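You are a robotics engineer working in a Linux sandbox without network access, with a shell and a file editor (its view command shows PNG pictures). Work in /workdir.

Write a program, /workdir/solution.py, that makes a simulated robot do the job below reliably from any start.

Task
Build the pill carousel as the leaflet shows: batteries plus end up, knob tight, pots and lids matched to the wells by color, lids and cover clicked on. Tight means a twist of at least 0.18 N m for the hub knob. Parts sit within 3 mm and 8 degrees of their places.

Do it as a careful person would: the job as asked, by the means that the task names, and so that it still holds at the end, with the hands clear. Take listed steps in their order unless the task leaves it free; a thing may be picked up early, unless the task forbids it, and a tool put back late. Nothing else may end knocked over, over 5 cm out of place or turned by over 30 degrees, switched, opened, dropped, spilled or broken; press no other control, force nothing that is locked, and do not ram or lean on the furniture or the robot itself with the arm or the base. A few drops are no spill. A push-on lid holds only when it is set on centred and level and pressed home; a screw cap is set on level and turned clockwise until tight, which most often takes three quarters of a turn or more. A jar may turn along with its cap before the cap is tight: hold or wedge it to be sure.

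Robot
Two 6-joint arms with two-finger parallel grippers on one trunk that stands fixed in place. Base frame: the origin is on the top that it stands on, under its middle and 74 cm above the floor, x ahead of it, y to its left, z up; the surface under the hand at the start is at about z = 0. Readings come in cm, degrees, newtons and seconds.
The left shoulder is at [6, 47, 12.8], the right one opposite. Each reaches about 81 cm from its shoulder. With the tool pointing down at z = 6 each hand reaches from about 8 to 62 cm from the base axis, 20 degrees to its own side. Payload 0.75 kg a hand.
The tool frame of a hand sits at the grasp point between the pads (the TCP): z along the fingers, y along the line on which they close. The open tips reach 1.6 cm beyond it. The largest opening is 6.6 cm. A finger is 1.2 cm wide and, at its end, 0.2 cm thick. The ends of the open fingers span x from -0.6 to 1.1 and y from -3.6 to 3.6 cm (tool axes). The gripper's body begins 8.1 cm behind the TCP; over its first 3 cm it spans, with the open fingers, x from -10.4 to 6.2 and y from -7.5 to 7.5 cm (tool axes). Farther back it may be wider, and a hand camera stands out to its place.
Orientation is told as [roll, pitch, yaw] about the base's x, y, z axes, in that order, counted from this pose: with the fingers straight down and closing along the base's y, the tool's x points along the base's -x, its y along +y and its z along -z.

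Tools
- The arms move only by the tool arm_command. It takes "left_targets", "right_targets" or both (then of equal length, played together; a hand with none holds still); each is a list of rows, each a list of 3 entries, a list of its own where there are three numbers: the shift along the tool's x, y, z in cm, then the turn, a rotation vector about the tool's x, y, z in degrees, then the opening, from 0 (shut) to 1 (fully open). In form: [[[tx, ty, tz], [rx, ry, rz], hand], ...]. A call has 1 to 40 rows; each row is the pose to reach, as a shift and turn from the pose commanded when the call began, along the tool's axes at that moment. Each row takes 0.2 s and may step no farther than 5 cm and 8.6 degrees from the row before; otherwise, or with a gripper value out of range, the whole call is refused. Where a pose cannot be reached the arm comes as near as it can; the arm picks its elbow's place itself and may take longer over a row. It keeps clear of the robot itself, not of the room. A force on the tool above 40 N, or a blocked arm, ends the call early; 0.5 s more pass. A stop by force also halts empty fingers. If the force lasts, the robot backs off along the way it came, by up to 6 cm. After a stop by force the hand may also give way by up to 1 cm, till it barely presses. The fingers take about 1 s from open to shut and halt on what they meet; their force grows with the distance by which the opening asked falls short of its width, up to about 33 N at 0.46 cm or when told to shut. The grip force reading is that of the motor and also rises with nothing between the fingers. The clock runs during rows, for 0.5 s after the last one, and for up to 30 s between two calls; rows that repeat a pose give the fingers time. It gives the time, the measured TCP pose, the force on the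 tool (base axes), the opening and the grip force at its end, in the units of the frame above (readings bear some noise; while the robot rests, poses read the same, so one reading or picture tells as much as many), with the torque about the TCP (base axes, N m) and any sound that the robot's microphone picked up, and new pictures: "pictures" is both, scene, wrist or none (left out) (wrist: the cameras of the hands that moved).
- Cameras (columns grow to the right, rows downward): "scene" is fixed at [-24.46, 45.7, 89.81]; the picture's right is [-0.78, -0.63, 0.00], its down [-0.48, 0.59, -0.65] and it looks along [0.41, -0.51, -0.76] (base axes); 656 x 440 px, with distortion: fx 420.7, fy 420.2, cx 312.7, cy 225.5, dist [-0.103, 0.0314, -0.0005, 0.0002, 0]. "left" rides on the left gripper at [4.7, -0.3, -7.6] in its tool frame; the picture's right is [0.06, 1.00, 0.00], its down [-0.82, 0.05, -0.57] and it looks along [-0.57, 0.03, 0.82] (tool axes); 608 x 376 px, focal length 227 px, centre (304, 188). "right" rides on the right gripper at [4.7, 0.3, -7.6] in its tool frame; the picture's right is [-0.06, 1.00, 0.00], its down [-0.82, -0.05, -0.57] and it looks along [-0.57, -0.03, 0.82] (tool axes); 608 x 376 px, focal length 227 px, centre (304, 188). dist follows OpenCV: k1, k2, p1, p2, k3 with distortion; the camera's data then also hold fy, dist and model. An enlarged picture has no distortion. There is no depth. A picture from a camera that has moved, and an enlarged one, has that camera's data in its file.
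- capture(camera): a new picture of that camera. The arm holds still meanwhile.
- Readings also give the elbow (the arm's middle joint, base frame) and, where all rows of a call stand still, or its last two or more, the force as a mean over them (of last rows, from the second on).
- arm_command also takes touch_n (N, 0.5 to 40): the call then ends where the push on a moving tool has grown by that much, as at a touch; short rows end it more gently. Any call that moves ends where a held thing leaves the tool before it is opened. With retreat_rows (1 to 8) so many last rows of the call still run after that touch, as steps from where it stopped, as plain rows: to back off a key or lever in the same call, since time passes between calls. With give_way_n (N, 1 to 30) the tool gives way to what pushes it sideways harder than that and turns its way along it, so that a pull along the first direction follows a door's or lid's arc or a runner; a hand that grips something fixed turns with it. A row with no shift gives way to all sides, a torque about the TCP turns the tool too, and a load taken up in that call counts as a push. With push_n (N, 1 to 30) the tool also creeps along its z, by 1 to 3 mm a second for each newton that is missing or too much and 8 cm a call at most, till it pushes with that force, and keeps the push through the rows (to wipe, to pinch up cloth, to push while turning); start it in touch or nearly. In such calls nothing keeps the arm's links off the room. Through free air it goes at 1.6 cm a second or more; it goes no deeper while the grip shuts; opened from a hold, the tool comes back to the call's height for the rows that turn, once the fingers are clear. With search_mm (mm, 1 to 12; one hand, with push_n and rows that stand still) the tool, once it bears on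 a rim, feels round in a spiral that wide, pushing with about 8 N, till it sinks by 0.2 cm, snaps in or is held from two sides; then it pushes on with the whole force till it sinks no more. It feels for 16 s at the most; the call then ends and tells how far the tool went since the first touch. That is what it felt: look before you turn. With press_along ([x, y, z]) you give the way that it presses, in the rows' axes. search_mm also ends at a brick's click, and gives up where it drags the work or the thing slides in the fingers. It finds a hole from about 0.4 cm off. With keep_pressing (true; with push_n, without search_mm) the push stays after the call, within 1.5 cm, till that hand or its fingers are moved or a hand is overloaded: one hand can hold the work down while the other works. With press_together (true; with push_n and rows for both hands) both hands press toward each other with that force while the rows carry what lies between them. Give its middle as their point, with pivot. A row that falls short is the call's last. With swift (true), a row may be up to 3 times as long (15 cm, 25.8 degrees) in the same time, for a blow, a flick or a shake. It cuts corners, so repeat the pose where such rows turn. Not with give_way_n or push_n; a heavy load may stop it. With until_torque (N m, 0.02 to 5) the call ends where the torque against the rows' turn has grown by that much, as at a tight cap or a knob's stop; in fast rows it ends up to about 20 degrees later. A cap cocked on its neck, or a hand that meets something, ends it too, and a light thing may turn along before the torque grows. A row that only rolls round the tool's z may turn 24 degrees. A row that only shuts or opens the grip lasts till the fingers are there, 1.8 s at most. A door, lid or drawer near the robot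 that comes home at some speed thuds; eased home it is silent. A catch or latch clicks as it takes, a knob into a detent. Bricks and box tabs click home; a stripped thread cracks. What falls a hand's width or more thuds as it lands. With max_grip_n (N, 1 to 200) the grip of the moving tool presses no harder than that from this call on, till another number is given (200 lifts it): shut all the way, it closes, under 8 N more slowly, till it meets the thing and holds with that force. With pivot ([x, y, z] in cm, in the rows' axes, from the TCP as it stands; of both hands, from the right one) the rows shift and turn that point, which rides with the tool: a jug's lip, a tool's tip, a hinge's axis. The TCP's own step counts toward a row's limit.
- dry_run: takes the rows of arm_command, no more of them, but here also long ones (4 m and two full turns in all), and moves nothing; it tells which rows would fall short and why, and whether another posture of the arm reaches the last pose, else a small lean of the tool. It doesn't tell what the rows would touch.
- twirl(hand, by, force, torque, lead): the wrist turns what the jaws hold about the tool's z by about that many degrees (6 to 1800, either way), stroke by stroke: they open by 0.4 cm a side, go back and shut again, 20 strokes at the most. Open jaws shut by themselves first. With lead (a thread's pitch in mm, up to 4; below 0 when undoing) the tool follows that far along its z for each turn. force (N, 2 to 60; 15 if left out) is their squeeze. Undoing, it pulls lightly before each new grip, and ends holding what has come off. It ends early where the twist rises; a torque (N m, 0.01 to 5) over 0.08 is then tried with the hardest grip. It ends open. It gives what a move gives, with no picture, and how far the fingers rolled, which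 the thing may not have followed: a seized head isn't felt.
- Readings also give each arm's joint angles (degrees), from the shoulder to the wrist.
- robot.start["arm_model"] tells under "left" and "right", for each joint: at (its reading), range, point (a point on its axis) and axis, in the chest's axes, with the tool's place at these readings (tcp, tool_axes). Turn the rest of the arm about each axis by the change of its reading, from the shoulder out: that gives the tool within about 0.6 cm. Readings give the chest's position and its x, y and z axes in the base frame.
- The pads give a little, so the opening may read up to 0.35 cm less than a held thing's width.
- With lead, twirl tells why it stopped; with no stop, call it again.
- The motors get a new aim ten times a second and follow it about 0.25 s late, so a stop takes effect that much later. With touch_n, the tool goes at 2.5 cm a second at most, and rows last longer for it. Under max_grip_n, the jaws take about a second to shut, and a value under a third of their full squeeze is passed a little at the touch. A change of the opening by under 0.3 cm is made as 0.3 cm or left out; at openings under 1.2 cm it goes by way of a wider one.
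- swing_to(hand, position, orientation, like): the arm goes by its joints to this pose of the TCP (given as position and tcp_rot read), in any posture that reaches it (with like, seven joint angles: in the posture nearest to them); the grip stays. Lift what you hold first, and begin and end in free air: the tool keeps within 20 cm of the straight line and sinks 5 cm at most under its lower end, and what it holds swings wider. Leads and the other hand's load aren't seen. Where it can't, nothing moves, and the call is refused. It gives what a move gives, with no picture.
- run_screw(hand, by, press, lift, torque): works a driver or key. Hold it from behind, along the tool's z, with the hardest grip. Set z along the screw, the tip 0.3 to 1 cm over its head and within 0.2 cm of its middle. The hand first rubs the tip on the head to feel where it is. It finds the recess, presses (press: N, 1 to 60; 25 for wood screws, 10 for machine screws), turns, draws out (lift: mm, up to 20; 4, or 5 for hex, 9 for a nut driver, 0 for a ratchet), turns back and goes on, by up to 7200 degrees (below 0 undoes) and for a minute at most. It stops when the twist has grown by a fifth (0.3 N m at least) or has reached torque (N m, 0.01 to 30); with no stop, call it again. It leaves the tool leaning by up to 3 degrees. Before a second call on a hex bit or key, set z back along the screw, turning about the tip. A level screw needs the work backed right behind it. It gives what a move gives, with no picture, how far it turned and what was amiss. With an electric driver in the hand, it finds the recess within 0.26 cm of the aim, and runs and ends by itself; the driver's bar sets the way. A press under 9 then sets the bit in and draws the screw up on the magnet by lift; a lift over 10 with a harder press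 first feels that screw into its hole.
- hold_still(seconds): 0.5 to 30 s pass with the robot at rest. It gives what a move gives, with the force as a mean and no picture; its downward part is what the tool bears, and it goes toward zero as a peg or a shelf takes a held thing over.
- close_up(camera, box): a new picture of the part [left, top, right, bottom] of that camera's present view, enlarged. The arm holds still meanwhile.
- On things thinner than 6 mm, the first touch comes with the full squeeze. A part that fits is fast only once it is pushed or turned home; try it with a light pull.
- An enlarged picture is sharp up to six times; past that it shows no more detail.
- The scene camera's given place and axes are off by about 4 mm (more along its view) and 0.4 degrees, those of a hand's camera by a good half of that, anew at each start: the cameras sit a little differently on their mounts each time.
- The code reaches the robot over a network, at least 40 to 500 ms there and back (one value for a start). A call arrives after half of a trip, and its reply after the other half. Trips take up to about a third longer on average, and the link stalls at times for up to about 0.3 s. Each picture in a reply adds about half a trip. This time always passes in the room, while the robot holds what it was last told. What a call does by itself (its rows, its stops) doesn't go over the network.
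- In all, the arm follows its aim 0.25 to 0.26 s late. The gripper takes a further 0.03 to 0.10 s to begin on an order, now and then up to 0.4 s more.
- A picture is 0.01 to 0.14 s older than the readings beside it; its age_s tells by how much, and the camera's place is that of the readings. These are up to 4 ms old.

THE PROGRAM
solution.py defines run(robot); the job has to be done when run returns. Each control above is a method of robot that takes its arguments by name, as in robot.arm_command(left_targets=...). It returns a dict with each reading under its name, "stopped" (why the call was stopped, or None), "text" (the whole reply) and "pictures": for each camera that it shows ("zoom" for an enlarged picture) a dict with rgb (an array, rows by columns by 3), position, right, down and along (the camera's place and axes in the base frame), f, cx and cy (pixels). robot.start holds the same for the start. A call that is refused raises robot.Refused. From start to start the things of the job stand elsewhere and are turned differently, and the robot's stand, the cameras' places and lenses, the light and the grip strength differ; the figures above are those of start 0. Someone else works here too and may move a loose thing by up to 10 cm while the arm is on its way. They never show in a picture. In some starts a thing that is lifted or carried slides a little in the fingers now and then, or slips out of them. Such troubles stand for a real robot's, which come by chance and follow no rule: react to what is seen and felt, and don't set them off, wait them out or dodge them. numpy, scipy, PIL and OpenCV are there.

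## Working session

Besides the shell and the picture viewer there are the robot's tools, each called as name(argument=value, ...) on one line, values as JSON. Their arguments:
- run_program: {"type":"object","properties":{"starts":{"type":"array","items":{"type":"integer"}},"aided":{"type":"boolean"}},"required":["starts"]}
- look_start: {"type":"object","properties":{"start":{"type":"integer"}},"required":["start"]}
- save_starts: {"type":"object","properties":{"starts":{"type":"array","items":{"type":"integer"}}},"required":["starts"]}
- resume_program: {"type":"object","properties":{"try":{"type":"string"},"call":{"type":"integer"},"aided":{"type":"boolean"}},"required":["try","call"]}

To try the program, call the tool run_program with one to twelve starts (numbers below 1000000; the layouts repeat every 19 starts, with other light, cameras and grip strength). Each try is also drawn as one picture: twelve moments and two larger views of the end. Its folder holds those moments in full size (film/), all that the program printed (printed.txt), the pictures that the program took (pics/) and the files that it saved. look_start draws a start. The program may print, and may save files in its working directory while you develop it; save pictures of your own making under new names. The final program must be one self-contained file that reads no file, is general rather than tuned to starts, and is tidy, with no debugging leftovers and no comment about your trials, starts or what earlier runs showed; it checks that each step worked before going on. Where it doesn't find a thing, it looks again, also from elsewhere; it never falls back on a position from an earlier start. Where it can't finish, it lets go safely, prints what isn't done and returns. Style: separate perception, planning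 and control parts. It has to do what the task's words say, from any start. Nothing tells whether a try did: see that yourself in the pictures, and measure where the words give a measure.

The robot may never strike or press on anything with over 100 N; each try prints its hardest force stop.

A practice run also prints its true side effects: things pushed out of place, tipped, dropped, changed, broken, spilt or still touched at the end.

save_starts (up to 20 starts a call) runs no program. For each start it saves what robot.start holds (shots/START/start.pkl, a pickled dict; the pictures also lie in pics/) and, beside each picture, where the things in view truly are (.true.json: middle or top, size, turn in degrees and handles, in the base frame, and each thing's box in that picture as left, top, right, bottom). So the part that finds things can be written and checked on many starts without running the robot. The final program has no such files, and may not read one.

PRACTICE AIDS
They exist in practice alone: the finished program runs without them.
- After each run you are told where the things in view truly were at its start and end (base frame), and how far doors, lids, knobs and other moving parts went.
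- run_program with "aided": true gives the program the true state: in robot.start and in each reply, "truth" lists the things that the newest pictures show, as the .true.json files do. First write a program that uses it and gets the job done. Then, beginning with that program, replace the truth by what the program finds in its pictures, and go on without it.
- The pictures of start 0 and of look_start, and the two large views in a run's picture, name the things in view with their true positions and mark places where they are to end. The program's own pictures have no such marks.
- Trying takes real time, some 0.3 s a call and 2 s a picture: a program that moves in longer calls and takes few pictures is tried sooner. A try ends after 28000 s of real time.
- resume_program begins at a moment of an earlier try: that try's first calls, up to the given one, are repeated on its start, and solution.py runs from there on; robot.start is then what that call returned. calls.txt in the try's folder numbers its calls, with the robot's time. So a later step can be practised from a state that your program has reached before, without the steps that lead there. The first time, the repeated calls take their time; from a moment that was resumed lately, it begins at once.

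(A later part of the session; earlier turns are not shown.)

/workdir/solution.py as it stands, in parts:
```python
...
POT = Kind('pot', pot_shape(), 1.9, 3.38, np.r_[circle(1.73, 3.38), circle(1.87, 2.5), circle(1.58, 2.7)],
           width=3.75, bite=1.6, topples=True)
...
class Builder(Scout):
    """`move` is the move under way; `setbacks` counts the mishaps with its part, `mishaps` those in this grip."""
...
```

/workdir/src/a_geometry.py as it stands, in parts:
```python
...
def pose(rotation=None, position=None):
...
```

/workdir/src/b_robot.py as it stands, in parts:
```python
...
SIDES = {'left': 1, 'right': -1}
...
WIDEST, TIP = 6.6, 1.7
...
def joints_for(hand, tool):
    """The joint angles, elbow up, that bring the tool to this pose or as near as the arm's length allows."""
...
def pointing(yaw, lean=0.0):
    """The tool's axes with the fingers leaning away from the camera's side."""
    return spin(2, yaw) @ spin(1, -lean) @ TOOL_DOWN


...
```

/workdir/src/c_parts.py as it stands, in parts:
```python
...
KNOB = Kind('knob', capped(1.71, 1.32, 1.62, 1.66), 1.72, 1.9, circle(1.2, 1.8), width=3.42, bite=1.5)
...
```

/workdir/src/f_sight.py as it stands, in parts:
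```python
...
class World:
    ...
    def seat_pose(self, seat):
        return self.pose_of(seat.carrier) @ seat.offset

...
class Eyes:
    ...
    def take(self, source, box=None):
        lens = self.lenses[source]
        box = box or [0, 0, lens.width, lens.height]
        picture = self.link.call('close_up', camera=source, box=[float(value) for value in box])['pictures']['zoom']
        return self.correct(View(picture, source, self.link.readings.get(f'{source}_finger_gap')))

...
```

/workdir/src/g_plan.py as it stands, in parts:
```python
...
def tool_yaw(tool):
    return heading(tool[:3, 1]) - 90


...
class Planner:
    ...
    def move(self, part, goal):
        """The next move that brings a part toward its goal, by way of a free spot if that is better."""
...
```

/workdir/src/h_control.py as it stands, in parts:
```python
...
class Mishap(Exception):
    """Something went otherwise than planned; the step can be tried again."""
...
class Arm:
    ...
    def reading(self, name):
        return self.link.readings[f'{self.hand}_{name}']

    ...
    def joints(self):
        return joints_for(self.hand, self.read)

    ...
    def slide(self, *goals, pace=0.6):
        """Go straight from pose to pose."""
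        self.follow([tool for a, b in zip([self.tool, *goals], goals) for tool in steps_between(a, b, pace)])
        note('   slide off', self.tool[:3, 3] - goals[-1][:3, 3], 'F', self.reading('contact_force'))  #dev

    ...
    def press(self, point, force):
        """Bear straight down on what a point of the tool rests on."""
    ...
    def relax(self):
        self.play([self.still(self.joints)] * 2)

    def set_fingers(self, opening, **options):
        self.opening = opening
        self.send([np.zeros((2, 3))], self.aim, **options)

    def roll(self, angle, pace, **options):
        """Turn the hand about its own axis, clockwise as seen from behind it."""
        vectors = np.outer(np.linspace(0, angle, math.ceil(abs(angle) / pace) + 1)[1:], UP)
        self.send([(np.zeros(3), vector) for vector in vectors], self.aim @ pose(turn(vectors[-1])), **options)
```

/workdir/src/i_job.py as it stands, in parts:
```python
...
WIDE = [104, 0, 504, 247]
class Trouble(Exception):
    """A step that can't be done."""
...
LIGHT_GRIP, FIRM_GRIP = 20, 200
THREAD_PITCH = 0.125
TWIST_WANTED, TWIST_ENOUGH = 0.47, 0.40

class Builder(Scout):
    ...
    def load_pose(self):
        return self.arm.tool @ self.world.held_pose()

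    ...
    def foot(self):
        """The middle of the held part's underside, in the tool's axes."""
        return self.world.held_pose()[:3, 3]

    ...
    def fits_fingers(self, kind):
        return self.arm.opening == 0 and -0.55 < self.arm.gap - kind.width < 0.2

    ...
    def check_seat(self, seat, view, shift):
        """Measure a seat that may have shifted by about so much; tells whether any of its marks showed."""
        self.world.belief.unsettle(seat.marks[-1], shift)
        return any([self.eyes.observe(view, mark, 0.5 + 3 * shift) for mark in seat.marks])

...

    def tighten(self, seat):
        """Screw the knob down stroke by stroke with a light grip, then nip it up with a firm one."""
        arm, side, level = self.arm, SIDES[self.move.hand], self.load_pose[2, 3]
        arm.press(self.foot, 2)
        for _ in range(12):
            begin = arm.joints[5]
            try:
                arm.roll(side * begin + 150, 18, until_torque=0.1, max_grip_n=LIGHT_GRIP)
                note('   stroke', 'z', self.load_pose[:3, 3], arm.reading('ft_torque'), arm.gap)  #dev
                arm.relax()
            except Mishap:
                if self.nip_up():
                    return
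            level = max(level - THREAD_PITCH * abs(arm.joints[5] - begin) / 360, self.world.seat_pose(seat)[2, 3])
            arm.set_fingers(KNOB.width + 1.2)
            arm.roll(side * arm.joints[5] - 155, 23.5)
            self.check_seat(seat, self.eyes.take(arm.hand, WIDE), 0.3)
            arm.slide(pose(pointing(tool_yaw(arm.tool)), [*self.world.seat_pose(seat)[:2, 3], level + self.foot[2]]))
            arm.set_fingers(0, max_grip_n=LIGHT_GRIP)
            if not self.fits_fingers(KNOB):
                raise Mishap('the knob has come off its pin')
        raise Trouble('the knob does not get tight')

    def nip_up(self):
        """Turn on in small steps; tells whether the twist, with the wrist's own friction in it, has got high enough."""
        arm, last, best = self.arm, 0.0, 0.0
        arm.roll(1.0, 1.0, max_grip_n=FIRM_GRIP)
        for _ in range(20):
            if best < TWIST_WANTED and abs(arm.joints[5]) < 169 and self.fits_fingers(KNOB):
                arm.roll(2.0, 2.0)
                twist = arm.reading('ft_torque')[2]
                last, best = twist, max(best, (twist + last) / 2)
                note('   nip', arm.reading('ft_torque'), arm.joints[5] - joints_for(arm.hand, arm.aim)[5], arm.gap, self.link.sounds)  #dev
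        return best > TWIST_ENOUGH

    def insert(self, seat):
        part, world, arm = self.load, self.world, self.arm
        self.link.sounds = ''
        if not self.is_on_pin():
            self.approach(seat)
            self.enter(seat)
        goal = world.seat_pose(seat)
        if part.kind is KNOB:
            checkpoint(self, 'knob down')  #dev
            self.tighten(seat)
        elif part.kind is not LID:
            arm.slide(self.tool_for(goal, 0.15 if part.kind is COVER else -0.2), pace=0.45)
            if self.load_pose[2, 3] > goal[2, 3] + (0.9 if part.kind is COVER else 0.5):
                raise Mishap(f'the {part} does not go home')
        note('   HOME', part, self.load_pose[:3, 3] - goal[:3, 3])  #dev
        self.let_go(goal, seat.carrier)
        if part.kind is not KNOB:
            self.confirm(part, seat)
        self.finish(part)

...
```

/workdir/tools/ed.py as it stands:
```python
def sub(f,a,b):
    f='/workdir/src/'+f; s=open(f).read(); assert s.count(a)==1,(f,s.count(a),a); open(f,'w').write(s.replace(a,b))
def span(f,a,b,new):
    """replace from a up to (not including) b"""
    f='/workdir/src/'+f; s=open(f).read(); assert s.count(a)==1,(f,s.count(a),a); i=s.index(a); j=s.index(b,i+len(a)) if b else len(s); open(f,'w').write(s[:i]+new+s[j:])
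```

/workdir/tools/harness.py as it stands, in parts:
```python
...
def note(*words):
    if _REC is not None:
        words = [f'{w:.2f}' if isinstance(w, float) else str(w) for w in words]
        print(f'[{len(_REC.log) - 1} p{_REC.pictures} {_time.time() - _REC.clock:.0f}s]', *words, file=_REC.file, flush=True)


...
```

```bash
cd /workdir && cat src/e_belief.py && grep -n -A60 "knob down" runs/036_start144/notes.txt | head -120
```

```text
# ======================================================================================
# Perception: one Kalman filter for the arms' errors, the cameras' mounts and the parts' places.
# ======================================================================================

GATE = 7.0


class Belief:
    """An arm's state is its joints' offsets and sag and its camera's turn and shift; a part's is x, y, yaw."""

    ARM_DOUBT = [1.0, 1.0, 1.0, 2.5, 2.5, 4.0] + [0, 0.3, 0.3, 0, 0.8, 0] + [0.2] * 3 + [0.17] * 3
    SCENE_DOUBT = [0.35] * 3 + [0.5] * 3

    def __init__(self):
        self.mean, self.spread, self.slots = np.zeros(0), np.zeros((0, 0)), {}
        for hand in SIDES:
            self.reset(hand, np.zeros(len(self.ARM_DOUBT)), self.ARM_DOUBT)
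        self.reset('scene', np.zeros(6), self.SCENE_DOUBT)

    def reset(self, key, mean, doubt):
        if key not in self.slots:
            self.slots[key] = np.arange(len(mean)) + len(self.mean)
            self.mean, self.spread = np.pad(self.mean, (0, len(mean))), np.pad(self.spread, (0, len(mean)))
        slot = self.slots[key]
        self.mean[slot] = mean
        self.spread[slot] = self.spread[:, slot] = 0
        self.loosen(key, doubt)

    def loosen(self, key, doubt):
        self.spread[self.slots[key], self.slots[key]] += np.square(doubt)

    def state(self, key):
        return self.mean[self.slots[key]]

    def joint_error(self, hand, joints):
        state = self.state(hand)
        return state[:6] + state[6:12] * gravity_load(hand, joints)

    def true_tool(self, hand, read):
        joints = joints_for(hand, read)
        return tool_at(hand, joints + self.joint_error(hand, joints)) @ inverse(tool_at(hand, joints)) @ read

    def read_joints(self, hand, tool):
        joints = joints_for(hand, tool)
        return joints - self.joint_error(hand, joints)

    def mount(self, hand):
        state = self.state(hand)
        return pose(turn(state[12:15]) @ MOUNTS[hand][:3, :3], MOUNTS[hand][:3, 3] + state[15:])

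    def camera(self, source, read_camera):
        if source in SIDES:
            return self.true_tool(source, read_camera @ inverse(MOUNTS[source])) @ self.mount(source)
        state = self.state(source)
        return pose(turn(state[:3]) @ read_camera[:3, :3], read_camera[:3, 3] + state[3:])

    def place(self, part, frame, doubt=1.0, carrier=None):
        """Start afresh on a part that rests at this pose; from now on it moves with its carrier, if it has one."""
        frame = inverse(self.pose_of(carrier)) @ frame if carrier else frame
        part.carrier, part.attitude = carrier, inverse(standing(*frame[:2, 3], 0, yaw_of(frame))) @ frame
        self.reset(part, [*frame[:2, 3], yaw_of(frame)], [doubt, doubt, 10 * doubt])

    def pose_of(self, part):
        x, y, yaw = self.state(part)
        return (self.pose_of(part.carrier) if part.carrier else UPRIGHT) @ standing(x, y, 0, yaw) @ part.attitude

    def unsettle(self, part, shift):
        """Allow that a part's stack has shifted by about so much, and that its members have moved within their play."""
        for member in part.stack:
            self.loosen(member, [0.03, 0.03, 0.8] if member.carrier else [shift, shift, 0.15 + shift])

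    def update(self, keys, expect, fit, noise):
        """Take in a fitted pose unless it is too surprising; returns by how many deviations it was."""
        def miss():
            expected = expect()
            return np.r_[turn_vector(fit.pose[:3, :3] @ expected[:3, :3].T), fit.pose[:3, 3] - expected[:3, 3]]

        residual, jacobian = miss(), np.zeros((6, len(self.mean)))
        for index in np.concatenate([self.slots[key] for key in keys]):
            self.mean[index] += 1e-3
            jacobian[:, index] = (residual - miss()) / 1e-3
            self.mean[index] -= 1e-3
        noise = noise + 4 * np.linalg.inv(fit.information + 1e-5 * np.eye(6))
        weight = np.linalg.inv(jacobian @ self.spread @ jacobian.T + noise)
        surprise = math.sqrt(residual @ weight @ residual)
        if surprise < GATE:
            gain = self.spread @ jacobian.T @ weight / max(1.0, surprise / 4) ** 2
            self.mean += gain @ residual
            self.spread -= gain @ jacobian @ self.spread
            self.spread = (self.spread + self.spread.T) / 2
        return surprise

    def see(self, view, part, fit):
        """Take in a resting part's fit in a view; returns how surprising it was."""
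        sight = fit.pose[:3, 3] - view.eye
        noise = np.diag([part.kind.tilt_doubt ** 2] * 3 + [0.02 ** 2] * 3)
        noise[3:, 3:] += np.outer(sight, sight) * part.kind.size_doubt ** 2
        assumed = view.camera
        return self.update((view.source, *part.stack), lambda: assumed @ inverse(
            self.camera(view.source, view.read_camera)) @ self.pose_of(part), fit, noise)
343:[192 p53 397s] CHECKPOINT 192 knob down
344-[193 p53 400s]    press 2 z [32.51 11.29  6.88] F [0.1, -1.0, 5.1] 
345-[194 p53 410s]    stroke z [32.4  11.19  6.82] [0.01, 0.13, 0.15] 3.30
346-[198 p54 418s]    observe wheel left sup 0.64 1196 miss [-0.07  0.02 -0.03] [-0.05 -0.27  0.02] sur 1.06 now [0.17 0.06 0.02] tint [326.67   0.08   0.47]
347-[199 p54 419s]    slide off [-0.05  0.06  0.  ] F [-1.2, 2.2, -1.1]
348-[201 p54 438s]    stroke z [32.12 11.49  6.75] [0.08, -0.16, 0.15] 3.18
349-[205 p55 447s]    observe wheel left sup 0.63 1183 miss [-0.11  0.19 -0.01] [-0.02 -0.23  0.67] sur 1.25 now [0.17 0.06 0.49] tint [336.67   0.07   0.5 ]
350-[206 p55 448s]    slide off [0.01 0.   0.09] F [1.3, -2.4, -1.1]
351-[208 p55 464s]    stroke z [32.2  11.45  6.76] [0.0, 0.17, 0.19] 3.30
352-[212 p56 473s]    observe wheel left sup 0.64 1189 miss [-0.02  0.06 -0.02] [-0.02 -0.18  0.17] sur 0.71 now [0.17 0.06 0.61] tint [341.05   0.07   0.55]
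353-[213 p56 475s]    slide off [-0.1   0.06  0.04] F [-3.6, 5.6, -2.1]
354-[215 p56 491s]    stroke z [32.16 11.52  6.59] [-0.12, 0.13, 0.19] 3.21
355-[219 p57 498s]    observe wheel left sup 0.63 1183 miss [-0.01  0.03 -0.01] [-0.03 -0.16  0.16] sur 0.61 now [0.17 0.06 0.72] tint [342.     0.07   0.54]
356-[220 p57 500s]    slide off [-0.01  0.04 -0.  ] F [-1.9, 1.7, -1.3]
357-[222 p57 514s]    stroke z [31.95 11.74  6.42] [0.0, -0.14, 0.1] 3.29
358-[226 p58 521s]    observe wheel left sup 0.63 1200 miss [-0.11  0.17 -0.02] [-0.03 -0.16  0.46] sur 1.13 now [0.17 0.05 1.04] tint [326.67   0.08   0.45]
359-[227 p58 523s]    slide off [-0.02 -0.09  0.13] F [-0.3, -1.8, -0.5]
360-[229 p58 538s]    stroke z [32.07 11.71  6.5 ] [-0.07, 0.16, 0.13] 3.25
361-[233 p59 546s]    observe wheel left sup 0.63 1204 miss [-0.03  0.05 -0.01] [-0.01 -0.13  0.15] sur 0.50 now [0.17 0.05 1.14] tint [347.5    0.07   0.69]
362-[234 p59 548s]    slide off [-0.1   0.06 -0.06] F [-0.6, -1.5, -0.9]
363-[236 p59 570s]    stroke z [31.71 12.11  6.18] [0.19, -0.05, 0.15] 3.23
364-[240 p60 578s]    observe wheel left sup 0.62 1213 miss [-0.17  0.28  0.  ] [-0.02 -0.13  0.8 ] sur 1.40 now [0.17 0.05 1.7 ] tint [349.09   0.07   0.64]
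365-[241 p60 579s]    slide off [ 0.06 -0.02  0.06] F [3.2, -3.1, -0.9]
366-[243 p60 591s] STOPPED stopped in row 12 (left hand): the torque grew by the amount asked; the commanded pose is now the measured one
367-[245 p60 595s]    nip [0.08, -0.11, 0.44] 1.89 3.17 
368-[246 p60 597s]    nip [0.1, -0.13, 0.47] 1.76 3.17 
369-[247 p60 599s]    nip [-0.09, 0.09, 0.58] 2.08 3.17 
370-[247 p60 599s]    HOME knob [-0.47  0.82  0.18]
371-[249 p60 603s]    slide off [-0.05 -0.08 -0.02] F [-1.6, 0.2, -0.5]
372-[249 p60 603s] CHECKPOINT 249 green pot
373-[249 p60 605s] MOVE green pot right cost 3.29 lean -0.00 twist 1.20 -2.38 play 0.90 0.90 stop [16.5 -1.5]
374-[250 p60 609s]    travel left miss [ 0.24 -0.75  1.31  0.3  -0.23  0.92] bias [ 0.    0.09 -0.02  0.    0.02  0.  ]
375-[252 p60 613s]    travel right miss [-0.22 -0.46  0.31  0.17  0.13 -0.42] bias [ 0.    0.09 -0.01  0.    0.03  0.  ]
376-[253 p61 614s]    observe green pot right sup 0.87 139 miss [ 0.32 -0.08 -0.05] [-0.01  0.45 -0.  ] sur 0.65 now [  6.86 -20.2    0.12] tint [105.     0.59   0.16]
377-[253 p61 614s]    audit purple pot 0.89 151
378-[255 p61 617s]    slide off [-0.13 -0.24 -0.08] F [-0.8, -0.2, -2.2]
379-[255 p61 617s]    line up 0 [-0.14 -0.22]
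380-[256 p61 619s]    line up 1 [-0.07  0.06]
381-[257 p61 621s]    slide off [-0.11 -0.14 -0.05] F [-0.4, -0.2, -3.5]
382-[258 p61 622s]    gripped green pot gap 3.67 32.80 off [-0.1  -0.1  -0.03]
383-[259 p61 626s]    travel right miss [ 0.07 -0.28  0.27  0.18  0.04 -0.31] bias [0.   0.02 0.04 0.   0.05 0.  ]
384-[260 p62 627s]      verify firm 0.62 free 0.62
385-[260 p62 627s]    in hand green pot sup 0.62 282 firm pos [ 0.29 -0.02  3.41] moved [ 0.2  -0.01 -0.04] [-0.1   0.22 -0.  ] tint [129.23   0.63   0.16]
386-[261 p62 630s]    slide off [ 0.01 -0.07  0.1 ] F [1.5, 3.3, 1.9]
387-[264 p62 634s]    slide off [-0.08 -0.08  0.05] F [0.4, 1.2, -0.4]
388-[264 p62 635s] MOVE green pot left cost 0.27 lean -0.00 twist 2.48 27.78 play 0.90 0.90 stop None
389-[265 p62 639s]    travel right miss [ 0.01  0.44 -0.41 -0.08  0.36 -0.55] bias [ 0.   -0.03  0.08  0.    0.06  0.  ]
390-[267 p62 644s]    travel left miss [-0.    0.13 -0.3  -0.08  0.45  0.19] bias [ 0.    0.09 -0.02  0.    0.02  0.  ]
391-[268 p63 645s]    observe green pot left sup 0.85 143 miss [-0.05  0.34 -0.01] [-0.2   0.1  -0.02] sur 0.59 now [ 16.47  -1.19 -15.28] tint [129.68   0.56   0.22]
392-[270 p63 646s]    slide off [-0.01  0.02 -0.08] F [-0.4, 0.6, -1.4]
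393-[270 p63 646s]    line up 0 [-0.01  0.01]
394-[271 p63 648s]    slide off [ 0.02  0.01 -0.01] F [0.5, -0.6, -1.6]
395-[272 p63 649s]    gripped green pot gap 3.67 32.90 off [0.01 0.03 0.  ]
396-[273 p63 655s]    travel left miss [-0.1   0.04  0.14 -0.05  0.13 -0.08] bias [ 0.    0.11 -0.07  0.    0.09  0.  ]
397-[274 p64 656s]      verify firm 0.70 free 0.70
398-[274 p64 656s]    in hand green pot sup 0.70 255 firm pos [0.24 0.03 3.44] moved [ 0.07  0.04 -0.04] [ 0.26  0.87 -0.03] tint [130.59   0.71   0.09]
399-[274 p64 656s]    observe wheel left sup 0.50 580 miss [-0.06  0.13  0.06] [-0.59  0.16 -0.07] sur 1.76 now [0.16 0.05 1.69] tint [345.     0.06   0.52]
400-[275 p64 659s]    slide off [ 0.03  0.06 -0.23] F [-0.3, -0.8, -2.2]
401-[276 p65 660s]      verify firm 0.72 free 0.73
402-[276 p65 660s]    in hand green pot sup 0.72 245 firm pos [0.26 0.03 3.43] moved [ 0.09  0.03 -0.05] [ 0.28  1.13 -0.  ] tint [127.06   0.65   0.1 ]
403-[276 p65 660s]    observe wheel left sup 0.53 542 miss [-0.07  0.05  0.04] [-1.36 -1.34 -0.85] sur 3.49 now [0.16 0.05 1.24] tint [345.     0.06   0.5 ]
```

```bash
cd /workdir && ls runs | tail -20 && ls runs/035_start144 | head -20 && sed -n 225,275p runs/035_start144/calls.txt | cut -c1-260; grep -n "KNOB = " -A8 src/c_parts.py; grep -n "def knob" -A14 src/c_parts.py
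```

```text
034_start111
034_start19
034_start27
034_start30
035_start141
035_start142
035_start143
035_start144
035_start145
035_start146
035_start147
035_start148
035_start149
035_start150
035_start151
035_start152
036_start142
036_start144
036_start147
036_start148
calls.txt
film
film.png
pics
printed.txt
solution.py
225 583.6 s arm_command
226 590.1 s arm_command
227 591.6 s arm_command
228 592.9 s arm_command
229 596.5 s arm_command
230 596.9 s close_up
231 600.8 s arm_command
232 602.3 s arm_command
233 605.5 s arm_command
234 607.3 s arm_command
235 608.4 s arm_command
236 609.6 s arm_command
237 611.0 s arm_command
238 612.2 s arm_command
239 613.8 s arm_command
240 615.0 s arm_command
241 616.1 s arm_command
242 618.3 s arm_command
243 621.1 s arm_command
244 621.5 s close_up
245 624.8 s arm_command
246 626.5 s arm_command
247 629.5 s arm_command
248 630.6 s arm_command
249 633.1 s arm_command
250 634.7 s arm_command
251 635.0 s close_up
252 638.5 s arm_command
253 641.1 s arm_command
254 643.2 s arm_command
255 646.1 s arm_command
256 648.6 s arm_command
257 650.3 s arm_command
258 650.6 s close_up
259 658.3 s arm_command
260 659.4 s swing_to
261 659.7 s close_up
262 660.4 s dry_run
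263 662.9 s arm_command
264 665.4 s arm_command
265 666.8 s arm_command
266 668.5 s arm_command
267 669.7 s arm_command
268 670.7 s arm_command
269 671.8 s arm_command
270 672.8 s arm_command
271 674.3 s arm_command
272 677.1 s arm_command
273 683.6 s arm_command
274 684.8 s swing_to
275 689.6 s arm_command
93:KNOB = Kind('knob', capped(1.71, 1.32, 1.62, 1.66), 1.72, 1.9, circle(1.2, 1.8), width=3.42, bite=1.5)
94-POT = Kind('pot', pot_shape(), 1.9, 3.38, np.r_[circle(1.73, 3.38), circle(1.87, 2.5), circle(1.58, 2.7)],
95-           width=3.75, bite=1.6, topples=True)
96-LID = Kind('lid', capped(2.22, 0.95, 2.09, 1.25).ring(2.22, 0.82), 2.25, 1.25,
97-           np.r_[circle(1.85, 1.25), circle(2.22, 0.5)], width=4.42, bite=0.95)
98-LEAFLET = Kind('leaflet', leaflet_shape(), 28.0, 26.0,
99-               np.array([[15 * s, y, 26 * s] for s in (0.2, 0.5, 0.8) for y in range(-18, 19, 4)]),
100-               period=360, least_merit=0.4)
101-
```

```bash
cd /workdir && cat tools/k1.py; cat src/c_parts.py | sed -n 1,133p
```

```text
import pickle,re,glob,sys
for d in sorted(sum((glob.glob(f'/workdir/runs/{p}*') for p in sys.argv[1:]),[])):
    log=pickle.load(open(d+'/log.pkl','rb'))
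    ks=[i for i,(n,a,r) in enumerate(log) if 'until_torque' in a]
    if not ks: continue
    h='left' if 'left_targets' in log[ks[0]][1] else 'right'
    g=lambda i,k:log[i][2].get(h+'_'+k)
    print('==',d.split('/')[-1],h,'grip',g(ks[0]-1,'finger_force'),'first',g(ks[0]-1,'position'))
    print('   strokes z',[g(i,'position')[2] for i in ks]); print('   gap',[g(i,'finger_gap') for i in ks],'Fz',[g(i,'contact_force')[2] for i in ks],'Tz',[g(i,'ft_torque')[2] for i in ks])
    k=next(i for i in ks if log[i][2].get('stopped'))
    print('   total turn',round(sum(abs(g(i,'joint angles')[-1]-g(i-1,'joint angles')[-1]) for i in ks if i<=k)))
    print('   after',[(g(i,'ft_torque')[2],g(i,'joint angles')[-1],g(i,'contact_force')[2],g(i,'position')[2],g(i,'finger_gap')) for i in range(k,k+14) if g(i,'position') and g(i,'position')[2]<10])


# ======================================================================================
# The parts. Each has its origin in the middle of its underside; the base has it under the pin.
# ======================================================================================

COLOURS = ('red', 'orange', 'yellow', 'green', 'blue', 'purple', 'pink')
WELLS = {colour: 6.4 * spin(2, -90 - k * 360 / 7)[:2, 0] for k, colour in enumerate(COLOURS)}
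CELL_HOLES = ((13.72, -1.9), (13.72, 1.9))
DECK, HOLDER_TOP, PIN_TOP, WELL_FLOOR, WELL_RIM = 2.2, 4.39, 7.0, 0.35, 1.6


def circle(radius, z, at=(0, 0), count=24):
    a = np.linspace(0, 2 * np.pi, count, endpoint=False)
    return np.c_[at[0] + radius * np.cos(a), at[1] + radius * np.sin(a), np.full(count, z)]


def base_shape():
    shape = Shape().solid_tube(0, 10.29, 0, DECK).ring(10.3, 1.79).ring(10.3, DECK).ring(10.3, 0)
    shape.solid_box([8, -5, 0], [16.7, 5, DECK]).solid_box([-4.4, -13.5, 0], [4.4, -8, DECK])
    shape.box([11.73, -4, DECK], [15.72, 4, HOLDER_TOP])
    shape.solid_tube(0, 0.39, DECK, PIN_TOP).wall(0.39, DECK, 6.0).ring(0.39, DECK)
    for hole in CELL_HOLES:
        shape.ring(1.367, HOLDER_TOP, hole)
    for y in (-12.9, -10.92):
        shape.line([-3.6, y, DECK], [0.2, y, DECK])
    for x in (-3.92, 0.5):
        shape.line([x, -12.6, DECK], [x, -11.2, DECK])
    return shape


def wheel_shape():
    shape = Shape().solid_tube(0.95, 9.8, 0, WELL_FLOOR).ring(9.8, WELL_FLOOR).tube(0.95, 1.58, WELL_FLOOR, 3.6)
    for well in WELLS.values():
        shape.tube(2.03, 2.25, WELL_FLOOR, WELL_RIM, well).ring(2.03, WELL_FLOOR, well)
    return shape


def pot_shape():
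    shape = Shape().solid_tube(1.58, 1.87, 0, 3.38).solid_tube(0, 1.8, 0, 0.3).wall(1.87, 0.5, 3.38)
    return shape.ring(1.87, 3.38).ring(1.58, 3.38).ring(1.82, 0)


def capped(radius, shoulder_z, top_radius, height, hem=0.0):
    """A drum whose flat top is a little narrower than its wall."""
    shape = Shape().solid_tube(0, radius, 0, shoulder_z).solid_tube(0, top_radius, 0, height)
    return shape.wall(radius, hem, shoulder_z).ring(radius, hem).ring(top_radius, height)


def leaflet_shape():
    """The folded card, with the origin in the middle of its front foot and x pointing behind it."""
    face = [(0, -21, 0), (0, 21, 0), (15, 21, 26), (15, -21, 26)]
    shape = Shape().solid_hull(face + [(19, -21, 0), (19, 21, 0)])
    for a, b in zip(face, face[1:] + face[:1]):
        shape.line(a, b)
    return shape


@dataclass(eq=False, repr=False)
class Kind:
    name: str
    shape: Shape
    radius: float
    height: float
    skin: np.ndarray
    period: float = 0.0
    width: float = 0.0
    bite: float = 0.0
    tilt_doubt: float = 0.8
    size_doubt: float = 0.008
    least_merit: float = 0.55
    topples: bool = False

    @property
    def lying(self):
        return pose(turn([0, 90, 0]), [-self.height / 2, 0, self.radius])

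    @property
    def attitudes(self):
        return (UPRIGHT, self.lying) if self.topples else (UPRIGHT,)


BASE = Kind('base', base_shape(), 10.3, PIN_TOP, circle(7, DECK), period=360, tilt_doubt=0.3, size_doubt=0.003,
            least_merit=0.5)
WHEEL = Kind('wheel', wheel_shape(), 9.8, 3.6, circle(3.2, WELL_FLOOR), period=360 / 7, width=3.16, bite=1.8,
             tilt_doubt=0.3, size_doubt=0.002, least_merit=0.5)
COVER = Kind('cover', Shape().box([-2.355, -4.36, 0], [2.355, 4.36, 4.47]), 5.0, 4.47, circle(1.8, 4.47), period=180,
             width=4.71, bite=2.0)
BATTERY = Kind('battery', capped(1.3, 4.7, 1.22, 4.83, 0.12).ring(1.3, 3.3).ring(0.34, 4.97), 1.3, 5.0,
               np.r_[circle(0.8, 4.84), circle(1.3, 4.0)], width=2.6, bite=2.0, least_merit=0.52, topples=True)
BUSHING = Kind('bushing', Shape().tube(0.54, 0.9, 0, 3.8), 0.9, 3.8, np.r_[circle(0.72, 3.8), circle(0.9, 2.5)],
               width=1.8, bite=1.8, least_merit=0.5, topples=True)
KNOB = Kind('knob', capped(1.71, 1.32, 1.62, 1.66), 1.72, 1.9, circle(1.2, 1.8), width=3.42, bite=1.5)
POT = Kind('pot', pot_shape(), 1.9, 3.38, np.r_[circle(1.73, 3.38), circle(1.87, 2.5), circle(1.58, 2.7)],
           width=3.75, bite=1.6, topples=True)
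LID = Kind('lid', capped(2.22, 0.95, 2.09, 1.25).ring(2.22, 0.82), 2.25, 1.25,
           np.r_[circle(1.85, 1.25), circle(2.22, 0.5)], width=4.42, bite=0.95)
LEAFLET = Kind('leaflet', leaflet_shape(), 28.0, 26.0,
               np.array([[15 * s, y, 26 * s] for s in (0.2, 0.5, 0.8) for y in range(-18, 19, 4)]),
               period=360, least_merit=0.4)


@dataclass(eq=False, repr=False)
class Part:
    """`state` is one of lost, loose, held and fitted; `attitude` is the pose on the carrier apart from x, y and yaw."""
    kind: Kind
    colour: str = ''
    state: str = 'lost'
    carrier: 'Part' = None
    attitude: np.ndarray = None

    def __str__(self):
        return f'{self.colour} {self.kind.name}'.strip()

    @property
    def stack(self):
        """This part and all those that carry it."""
        return [self, *self.carrier.stack] if self.carrier else [self]


@dataclass
class Seat:
    """Where a part belongs on its carrier.

    The part passes over everything at the height `clear` above it and has to be in line within `tolerance` at `mouth`.
    The `marks` are the parts by which the camera finds the seat.
    """
    carrier: Part
    offset: np.ndarray
    clear: float
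    mouth: float
    tolerance: float
    marks: tuple
```

```bash
cd /workdir && cp -r src bak/src_15 && cat > /tmp/e.py <<'EOF'
from ed import *
sub('i_job.py', "TWIST_WANTED, TWIST_ENOUGH = 0.47, 0.40", "TWIST_WANTED, TWIST_ENOUGH, TWIST_SNUG = 0.47, 0.40, 0.26")
span('i_job.py', "    def tighten(self, seat):", "    def insert(self, seat):", '''    def tighten(self, seat):
        """Screw the knob down stroke by stroke with a light grip, then nip it up with a firm one."""
        arm, side, level, twist = self.arm, SIDES[self.move.hand], self.load_pose[2, 3], 0.0
        arm.press(self.foot, 2)
        for _ in range(13):
            begin = arm.joints[5]
            twist = 0.0 if twist < TWIST_SNUG and self.runs_freely() else self.nip_up()
            if twist > TWIST_ENOUGH:
                return
            level = max(level - THREAD_PITCH * abs(arm.joints[5] - begin) / 360, self.world.seat_pose(seat)[2, 3])
            arm.set_fingers(WIDEST)
            arm.roll(side * arm.joints[5] - 155, 23.5)
            self.check_seat(seat, self.eyes.take(arm.hand, WIDE), 0.3)
            arm.slide(pose(pointing(tool_yaw(arm.tool)), [*self.world.seat_pose(seat)[:2, 3], level + self.foot[2]]))
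            arm.set_fingers(0, max_grip_n=LIGHT_GRIP)
            if not self.fits_fingers(KNOB):
                raise Mishap('the knob has come off its pin')
        raise Trouble('the knob does not get tight')

    def runs_freely(self):
        """Turn the knob as far as the wrist goes; tells whether it got there without meeting resistance."""
        arm = self.arm
        try:
            arm.roll(SIDES[arm.hand] * arm.joints[5] + 150, 18, until_torque=0.1, max_grip_n=LIGHT_GRIP)
        except Mishap:
            return False
        note('   stroke', 'z', self.load_pose[:3, 3], arm.reading('ft_torque'), arm.gap)  #dev
        arm.relax()
        return True

    def nip_up(self):
        """Turn on in small steps; returns the twist that was reached, with the wrist's own friction in it."""
        arm, last, best = self.arm, 0.0, 0.0
        arm.roll(1.0, 1.0, max_grip_n=FIRM_GRIP)
        for _ in range(20):
            if best < TWIST_WANTED and abs(arm.joints[5]) < 169 and self.fits_fingers(KNOB):
                arm.roll(2.0, 2.0)
                twist = arm.reading('ft_torque')[2]
                last, best = twist, max(best, (twist + last) / 2)
                note('   nip', arm.reading('ft_torque'), arm.joints[5] - joints_for(arm.hand, arm.aim)[5], arm.gap, self.link.sounds)  #dev
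        return best

''')
EOF
cd tools && cat ed.py && PYTHONPATH=.:$PYTHONPATH python /tmp/e.py && cd .. && diff bak/src_15/i_job.py src/i_job.py; grep -h -A12 "STOPPED.*torque" runs/03[0-6]*/notes.txt | grep -E "nip|STOPPED" | cut -c1-100 | head -120
```

```text
def sub(f,a,b):
    f='/workdir/src/'+f; s=open(f).read(); assert s.count(a)==1,(f,s.count(a),a); open(f,'w').write(s.replace(a,b))
def span(f,a,b,new):
    """replace from a up to (not including) b"""
    f='/workdir/src/'+f; s=open(f).read(); assert s.count(a)==1,(f,s.count(a),a); i=s.index(a); j=s.index(b,i+len(a)) if b else len(s); open(f,'w').write(s[:i]+new+s[j:])
138c138
< TWIST_WANTED, TWIST_ENOUGH = 0.47, 0.40
---
> TWIST_WANTED, TWIST_ENOUGH, TWIST_SNUG = 0.47, 0.40, 0.26
367c367
<         arm, side, level = self.arm, SIDES[self.move.hand], self.load_pose[2, 3]
---
>         arm, side, level, twist = self.arm, SIDES[self.move.hand], self.load_pose[2, 3], 0.0
369c369
<         for _ in range(12):
---
>         for _ in range(13):
371,377c371,373
<             try:
<                 arm.roll(side * begin + 150, 18, until_torque=0.1, max_grip_n=LIGHT_GRIP)
<                 note('   stroke', 'z', self.load_pose[:3, 3], arm.reading('ft_torque'), arm.gap)  #dev
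<                 arm.relax()
<             except Mishap:
<                 if self.nip_up():
<                     return
---
>             twist = 0.0 if twist < TWIST_SNUG and self.runs_freely() else self.nip_up()
>             if twist > TWIST_ENOUGH:
>                 return
379c375
<             arm.set_fingers(KNOB.width + 1.2)
---
>             arm.set_fingers(WIDEST)
387a384,394
>     def runs_freely(self):
>         """Turn the knob as far as the wrist goes; tells whether it got there without meeting resistance."""
>         arm = self.arm
>         try:
>             arm.roll(SIDES[arm.hand] * arm.joints[5] + 150, 18, until_torque=0.1, max_grip_n=LIGHT_GRIP)
>         except Mishap:
>             return False
>         note('   stroke', 'z', self.load_pose[:3, 3], arm.reading('ft_torque'), arm.gap)  #dev
>         arm.relax()
>         return True
> 
389c396
<         """Turn on in small steps; tells whether the twist, with the wrist's own friction in it, has got high enough."""
---
>         """Turn on in small steps; returns the twist that was reached, with the wrist's own friction in it."""
398c405
<         return best > TWIST_ENOUGH
---
>         return best
[263 p62 544s] STOPPED stopped in row 11 (right hand): the torque grew by the amount asked; the comm
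[265 p62 548s]    nip [-0.31, 0.11, 0.4] -1.94 3.15 
[266 p62 549s]    nip [0.13, -0.03, 0.4] -1.82 3.15 
[267 p62 551s]    nip [-0.03, -0.2, 0.56] -1.78 3.15 
[253 p62 583s] STOPPED stopped in row 12 (left hand): the torque grew by the amount asked; the comma
[255 p62 585s]    nip [0.22, 0.08, 0.43] 2.52 3.15 
[256 p62 587s]    nip [0.2, 0.09, 0.47] 2.58 3.15 
[257 p62 589s]    nip [0.08, -0.06, 0.48] 2.60 3.15 
[238 p58 506s] STOPPED stopped in row 10 (left hand): the torque grew by the amount asked; the comma
[240 p58 509s]    nip [-0.12, -0.03, 0.35] 1.49 3.29 
[241 p58 511s]    nip [-0.17, 0.01, 0.42] 1.95 3.29 
[242 p58 513s]    nip [-0.15, -0.07, 0.43] 1.76 3.29 
[243 p58 515s]    nip [-0.04, -0.41, 0.44] 1.95 3.29 
[244 p58 516s]    nip [-0.11, -0.28, 0.52] 1.62 3.29 
[265 p62 627s] STOPPED stopped in row 13 (right hand): the torque grew by the amount asked; the comm
[267 p62 629s]    nip [-0.08, -0.02, 0.53] -2.11 3.15 
[268 p62 630s]    nip [-0.23, 0.04, 0.61] -2.03 3.15 
[268 p62 546s] STOPPED stopped in row 12 (right hand): the torque grew by the amount asked; the comm
[270 p62 550s]    nip [0.16, -0.01, 0.33] -2.19 3.14 
[271 p62 552s]    nip [0.2, -0.05, 0.39] -2.07 3.14 
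[272 p62 553s]    nip [0.14, -0.05, 0.42] -2.04 3.14 
[273 p62 555s]    nip [0.2, -0.08, 0.45] -2.21 3.14 
[274 p62 556s]    nip [0.08, 0.01, 0.5] -2.31 3.13 
[263 p62 547s] STOPPED stopped in row 12 (right hand): the torque grew by the amount asked; the comm
[265 p62 550s]    nip [-0.24, 0.03, 0.35] -2.21 3.15 
[266 p62 552s]    nip [-0.01, -0.04, 0.51] -1.86 3.15 
[267 p62 554s]    nip [0.05, -0.03, 0.51] -2.30 3.15 
[279 p64 599s] STOPPED stopped in row 12 (left hand): the torque grew by the amount asked; the comma
[281 p64 603s]    nip [0.13, -0.01, 0.6] 1.86 3.15 
[282 p64 604s]    nip [0.11, -0.08, 0.62] 1.90 3.15 
[279 p63 637s] STOPPED stopped in row 12 (left hand): the torque grew by the amount asked; the comma
[281 p63 640s]    nip [0.14, 0.11, 0.43] 2.11 3.20 
[282 p63 642s]    nip [0.11, 0.13, 0.5] 1.87 3.20 
[283 p63 643s]    nip [0.15, 0.07, 0.49] 2.20 3.20 
[301 p70 643s] STOPPED stopped in row 12 (left hand): the torque grew by the amount asked; the comma
[303 p70 646s]    nip [-0.07, -0.25, 0.42] 2.20 3.15 
[304 p70 647s]    nip [0.0, 0.0, 0.49] 2.36 3.15 
[305 p70 648s]    nip [-0.14, -0.06, 0.63] 2.39 3.15 
[341 p74 713s] STOPPED stopped in row 12 (left hand): the torque grew by the amount asked; the comma
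[343 p74 716s]    nip [0.04, -0.07, 0.47] 2.36 3.19 
[344 p74 717s]    nip [0.3, 0.12, 0.52] 2.10 3.19 
[364 p76 744s] STOPPED stopped in row 11 (right hand): the torque grew by the amount asked; the comm
[366 p76 747s]    nip [-0.2, 0.03, 0.32] -1.37 3.15 
[367 p76 748s]    nip [-0.28, 0.04, 0.32] -1.64 3.15 
[368 p76 750s]    nip [-0.09, 0.15, 0.33] -1.74 3.15 
[369 p76 751s]    nip [-0.09, 0.12, 0.39] -1.98 3.15 
[370 p76 753s]    nip [-0.1, 0.17, 0.43] -1.73 3.15 
[371 p76 754s]    nip [-0.1, 0.18, 0.44] -1.97 3.15 
[372 p76 756s]    nip [-0.19, 0.09, 0.49] -1.86 3.15 
[373 p76 757s]    nip [-0.13, -0.06, 0.54] -1.96 3.15 
[299 p68 593s] STOPPED stopped in row 12 (left hand): the torque grew by the amount asked; the comma
[301 p68 596s]    nip [0.14, 0.16, 0.47] 1.91 3.20 
[302 p68 597s]    nip [0.07, 0.1, 0.53] 2.43 3.20 
[250 p60 625s] STOPPED stopped in row 11 (left hand): the torque grew by the amount asked; the comma
[252 p60 630s]    nip [-0.05, -0.34, 0.28] 1.72 3.17 
[253 p60 632s]    nip [0.12, -0.09, 0.26] 1.65 3.17 
[254 p60 633s]    nip [-0.09, -0.15, 0.35] 1.47 3.17 
[255 p60 635s]    nip [0.08, 0.29, 0.39] 1.98 3.17 
[256 p60 637s]    nip [0.19, -0.09, 0.44] 1.63 3.17 
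[257 p60 638s]    nip [-0.2, 0.02, 0.46] 2.28 3.17 
[258 p60 640s]    nip [0.05, -0.1, 0.35] 1.79 3.17 
[259 p60 642s]    nip [0.0, 0.15, 0.51] 2.40 3.17 
[260 p60 644s]    nip [0.03, -0.01, 0.47] 2.12 3.17 
[243 p60 591s] STOPPED stopped in row 12 (left hand): the torque grew by the amount asked; the comma
[245 p60 595s]    nip [0.08, -0.11, 0.44] 1.89 3.17 
[246 p60 597s]    nip [0.1, -0.13, 0.47] 1.76 3.17 
[247 p60 599s]    nip [-0.09, 0.09, 0.58] 2.08 3.17 
[269 p64 606s] STOPPED stopped in row 12 (left hand): the torque grew by the amount asked; the comma
[271 p64 612s]    nip [-0.02, -0.27, 0.48] 1.49 3.16 
[272 p64 614s]    nip [0.01, -0.14, 0.45] 1.88 3.16 
[273 p64 616s]    nip [0.04, -0.12, 0.51] 1.55 3.16 
[232 p58 548s] STOPPED stopped in row 12 (left hand): the torque grew by the amount asked; the comma
[234 p58 552s]    nip [0.14, 0.0, 0.39] 2.08 3.14 
[235 p58 555s]    nip [0.28, 0.09, 0.5] 1.63 3.14 
[236 p58 557s]    nip [0.29, 0.02, 0.49] 1.77 3.14 
```

```bash
cd /workdir && cat tools/build.py && cat exp/drop.py | head -40 && cat > exp/nip.py <<'EOF'
_nip = Builder.nip_up
_count = [0]
def _short(self):
    _count[0] += 1
    if _count[0] == 1:
        self.arm.roll(1.0, 1.0, max_grip_n=FIRM_GRIP)
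        for _ in range(3):
            self.arm.roll(2.0, 2.0)
            note('   forced nip', self.arm.reading('ft_torque'))
        return 0.35
    return _nip(self)
Builder.nip_up = _short
_install = Builder.install
def _until_knob(self, part, seat):
    if part.kind is POT:
        raise Trouble('enough')
    _install(self, part, seat)
Builder.install = _until_knob
EOF
python tools/build.py dev exp/nip.py 036_start144:192 && tail -30 solution.py
```

```text
"""build.py final | build.py dev [experiment.py] [run:call]"""
import sys, glob, re
text=''.join(open(f).read() for f in sorted(glob.glob('/workdir/src/*.py')))
if sys.argv[1]=='final':
    text=''.join(l for l in text.splitlines(True) if not l.rstrip().endswith('#dev'))
else:
    text=text.replace('def run(robot):','def _main(robot):')+open('/workdir/tools/harness.py').read()
    for f in sys.argv[2:]:
        if ':' in f: text+='\nRESUME = (%r, %s)\n'%tuple(f.split(':'))
        else: text+='\n\n'+open(f).read()
compile(text,'solution','exec'); open('/workdir/solution.py','w').write(text); print(len(text.splitlines()),'lines')
_plain_pick, _plain_send = Builder.pick, Arm.send
_drop = dict(armed=None, done=set(), rng=None)
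_ROWS = (2, 3, 4)


def _pick(self, part):
    _plain_pick(self, part)
    if _drop['rng'] is None:
        _drop['rng'] = np.random.default_rng(int(self.link.robot.start['pictures']['scene']['rgb'].sum()))
    if part not in _drop['done'] and part.colour in ('', 'green', 'red', 'blue'):
        _drop['done'].add(part)
        _drop['armed'] = part


def _send(self, rows, end, **options):
    part = _drop['armed']
    if part is None or len(rows) < 8:
        return _plain_send(self, rows, end, **options)
    _drop['armed'] = None
    lifts = [(self.aim[:3, :3] @ shift)[2] for shift, _ in rows]
    k = next((i for i, lift in enumerate(lifts) if lift > 1.9), 3) + int(_drop['rng'].integers(0, 2))
    targets = self.targets(rows[:k + 3])
    for row in targets[f'{self.hand}_targets'][k:]:
        row[2] = min((part.kind.width + 1.0) / WIDEST, 1)
    note('INJECT', part, 'row', k, np.round(lifts[:k + 3], 1))
    self.link.call('arm_command', **targets)
    self.aim, self.drift = tool_at(self.hand, self.still(self.joints)), math.inf
    self.set_fingers(0)
    raise Mishap('injected drop')


Builder.pick, Arm.send = _pick, _send
2357 lines
            part.carrier = None if values.get('carrier') is None else world.parts[values['carrier']]
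        h, m = state.get('hold'), state['move']
        world.hold = h and Hold(**dict(h, part=world.parts[h['part']]))
        job.move = m and Move(**dict(m, take=Grasp(**m['take']), leave=Grasp(**m['leave'])))
        for hand, values in state['arms'].items():
            vars(job.arms[hand]).update(values)
        first = _pickle.load(open(f'/workdir/shots/{int(RESUME[0].split("start")[1].split("_")[0]) % 19}/start.pkl', 'rb'))
        job.eyes.lenses = {source: View(picture) for source, picture in first['pictures'].items()}


_nip = Builder.nip_up
_count = [0]
def _short(self):
    _count[0] += 1
    if _count[0] == 1:
        self.arm.roll(1.0, 1.0, max_grip_n=FIRM_GRIP)
        for _ in range(3):
            self.arm.roll(2.0, 2.0)
            note('   forced nip', self.arm.reading('ft_torque'))
        return 0.35
    return _nip(self)
Builder.nip_up = _short
_install = Builder.install
def _until_knob(self, part, seat):
    if part.kind is POT:
        raise Trouble('enough')
    _install(self, part, seat)
Builder.install = _until_knob

RESUME = ('036_start144', 192)
```

resume_program(try="036_start144", call=192)

```text
start 144: the program ran to its end; ended at 539 s after 67 calls; force stops 0; side effects: none; picture: runs/037_start144/film.png
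truly, at the start (base frame, cm): carousel base middle [31.4, 7.8, 3.5], turned -79.0 degrees; battery middle [24.0, 59.2, 2.5], turned -108.0 degrees; pill pot middle [23.7, -12.5, 1.7], turned 113.0 degrees; pill pot middle [17.1, -33.2, 1.7], turned -1.0 degrees; pill pot middle [26.9, -30.7, 1.7], turned -75.0 degrees; pill pot middle [7.0, -20.3, 1.7], turned -60.0 degrees; pill pot middle [29.8, -24.4, 1.7], turned -99.0 degrees; pill pot middle [15.2, -23.6, 1.7], turned -29.0 degrees; pill pot middle [31.2, -13.0, 1.7], turned 162.0 degrees; brass bushing middle [34.3, 28.0, 1.9], turned 62.0 degrees; day wheel middle [49.4, 41.1, 1.8], turned -177.0 degrees; pill pot lid middle [35.0, -36.2, 0.6], turned 85.0 degrees; pill pot lid middle [55.6, -20.5, 0.6], turned -105.0 degrees; pill pot lid middle [41.0, -11.8, 0.6], turned -88.0 degrees; pill pot lid middle [38.5, -29.4, 0.6], turned -79.0 degrees; pill pot lid middle [47.9, -16.0, 0.6], turned 3.0 degrees
truly, at the end (base frame, cm): carousel base middle [30.9, 9.0, 3.5], turned -76.0 degrees; pill pot middle [23.7, -12.5, 1.7], turned 113.0 degrees; pill pot middle [17.1, -33.2, 1.7], turned -1.0 degrees; pill pot middle [26.9, -30.7, 1.7], turned -75.0 degrees; pill pot middle [7.0, -20.3, 1.7], turned -60.0 degrees; pill pot middle [29.8, -24.4, 1.7], turned -99.0 degrees; pill pot middle [15.2, -23.6, 1.7], turned -29.0 degrees; pill pot middle [31.2, -13.0, 1.7], turned 162.0 degrees; brass bushing middle [31.6, 12.4, 4.3], turned 46.0 degrees; day wheel middle [31.6, 12.3, 4.2], turned -76.0 degrees; pill pot lid middle [35.0, -36.2, 0.6], turned 85.0 degrees; pill pot lid middle [55.6, -20.5, 0.6], turned -105.0 degrees; pill pot lid middle [41.0, -11.8, 0.6], turned -88.0 degrees; pill pot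 lid middle [38.5, -29.4, 0.6], turned -79.0 degrees; pill pot lid middle [47.9, -16.0, 0.6], turned 3.0 degrees; pill pot lid middle [57.1, -28.0, 0.6], turned -36.0 degrees
Stopped: enough. Not fitted: green pot, yellow pot, orange pot, red pot, pink pot, purple pot, blue pot, green lid, yellow lid, orange lid, red lid, pink lid, purple lid, blue lid.
```

```bash
cd /workdir && cut -c1-170 runs/037_start144/notes.txt | head -70
```

```text
[0 p0 0s] CHECKPOINT 192 knob
[0 p0 0s] MOVE knob left cost 0.03 lean 0.61 twist False 4.21 play 0.00 0.90 stop None
[0 p0 0s] CHECKPOINT 192 knob down
[1 p0 2s]    press 2 z [32.51 11.26  6.88] F [0.6, 1.1, 3.0] 
[2 p0 6s]    stroke z [32.4  11.16  6.8 ] [-0.08, 0.12, 0.08] 3.30
[6 p1 13s]    observe wheel left sup 0.65 1337 miss [-0.07 -0.01 -0.03] [-0.07 -0.28  0.03] sur 1.17 now [0.17 0.06 0.03] tint [334.74   0.07   0.55]
[7 p1 15s]    slide off [-0.06  0.07  0.  ] F [-1.5, 1.1, -0.7]
[9 p1 26s]    stroke z [32.1  11.56  6.75] [-0.03, -0.03, 0.18] 3.18
[13 p2 32s]    observe wheel left sup 0.64 1323 miss [-0.13  0.26 -0.01] [-0.04 -0.25  0.7 ] sur 1.44 now [0.17 0.06 0.51] tint [336.67   0.06   0.55]
[14 p2 33s]    slide off [-0.06  0.01  0.12] F [2.2, -2.3, -1.2]
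[16 p2 47s]    stroke z [31.93 11.71  6.79] [-0.03, -0.17, 0.11] 3.30
[20 p3 52s]    observe wheel left sup 0.64 1334 miss [-0.09  0.19 -0.01] [-0.02 -0.22  0.52] sur 1.13 now [0.17 0.05 0.87] tint [354.55   0.06   0.69]
[21 p3 53s]    slide off [-0.16  0.06 -0.19] F [-1.1, 1.0, -3.5]
[23 p3 65s]    stroke z [31.88 11.91  6.42] [0.2, 0.02, 0.12] 3.23
[27 p4 70s]    observe wheel left sup 0.64 1355 miss [-0.15  0.22 -0.01] [-0.02 -0.18  0.62] sur 1.20 now [0.17 0.05 1.31] tint [338.82   0.07   0.5 ]
[28 p4 71s]    slide off [-0.03  0.01  0.08] F [-1.0, 1.4, -1.4]
[30 p4 82s]    stroke z [31.82 12.04  6.52] [0.02, 0.12, 0.14] 3.29
[34 p5 88s]    observe wheel left sup 0.64 1343 miss [-0.09  0.12 -0.02] [-0.02 -0.18  0.46] sur 1.01 now [0.17 0.05 1.63] tint [334.74   0.07   0.54]
[35 p5 89s]    slide off [ 0.02 -0.1  -0.06] F [3.2, -6.6, -0.8]
[37 p5 97s]    stroke z [31.9  12.1   6.29] [0.11, -0.03, 0.16] 3.24
[41 p6 103s]    observe wheel left sup 0.64 1351 miss [-0.06  0.1   0.  ] [ 0.   -0.13  0.31] sur 0.63 now [0.16 0.05 1.85] tint [333.     0.08   0.52]
[42 p6 104s]    slide off [-0.01  0.04  0.11] F [1.4, -1.1, 0.5]
[44 p6 118s]    stroke z [31.69 12.24  6.36] [-0.24, 0.02, 0.16] 3.24
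[48 p7 124s]    observe wheel left sup 0.64 1344 miss [-0.05  0.1  -0.  ] [-0.   -0.14  0.38] sur 0.68 now [0.16 0.05 2.11] tint [345.     0.07   0.68]
[49 p7 125s]    slide off [-0.16  0.1  -0.01] F [-1.7, 2.1, -2.0]
[51 p7 136s] STOPPED stopped in row 12 (left hand): the torque grew by the amount asked; the commanded pose is now the measured one
[53 p7 139s]    forced nip [0.12, -0.03, 0.48]
[54 p7 140s]    forced nip [0.06, 0.1, 0.57]
[55 p7 142s]    forced nip [0.05, 0.17, 0.58]
[58 p8 146s]    observe wheel left sup 0.63 1360 miss [-0.15  0.19  0.01] [ 0.03 -0.09  0.49] sur 1.04 now [0.16 0.05 2.45] tint [346.67   0.07   0.53]
[59 p8 147s]    slide off [ 0.02 -0.1  -0.18] F [3.5, -4.0, -0.7]
[62 p8 152s]    nip [0.06, 0.01, 0.58] 2.21 3.29 
[63 p8 154s]    nip [0.01, 0.09, 0.55] 2.32 3.29 
[63 p8 154s]    HOME knob [-0.73  1.12 -0.09]
[65 p8 157s]    slide off [-0.04 -0.09 -0.01] F [0.7, -2.2, 0.1]
[65 p8 157s] CHECKPOINT 257 green pot
[65 p8 157s] Traceback (most recent call last):
  File "solution.py", line 2239, in _main
    job.build()
    ~~~~~~~~~^^
  File "solution.py", line 2207, in build
    self.install(part, seat)
    ~~~~~~~~~~~~^^^^^^^^^^^^
  File "solution.py", line 2353, in _until_knob
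    raise Trouble('enough')
<run_path>.Trouble: enough

[66 p8 160s]    travel left miss [ 0.55 -0.87  1.1   0.01 -0.09  1.35] bias [ 0.    0.09 -0.02  0.    0.02  0.  ]
[67 p8 160s] END cpu 4.41 peak MB 210
```

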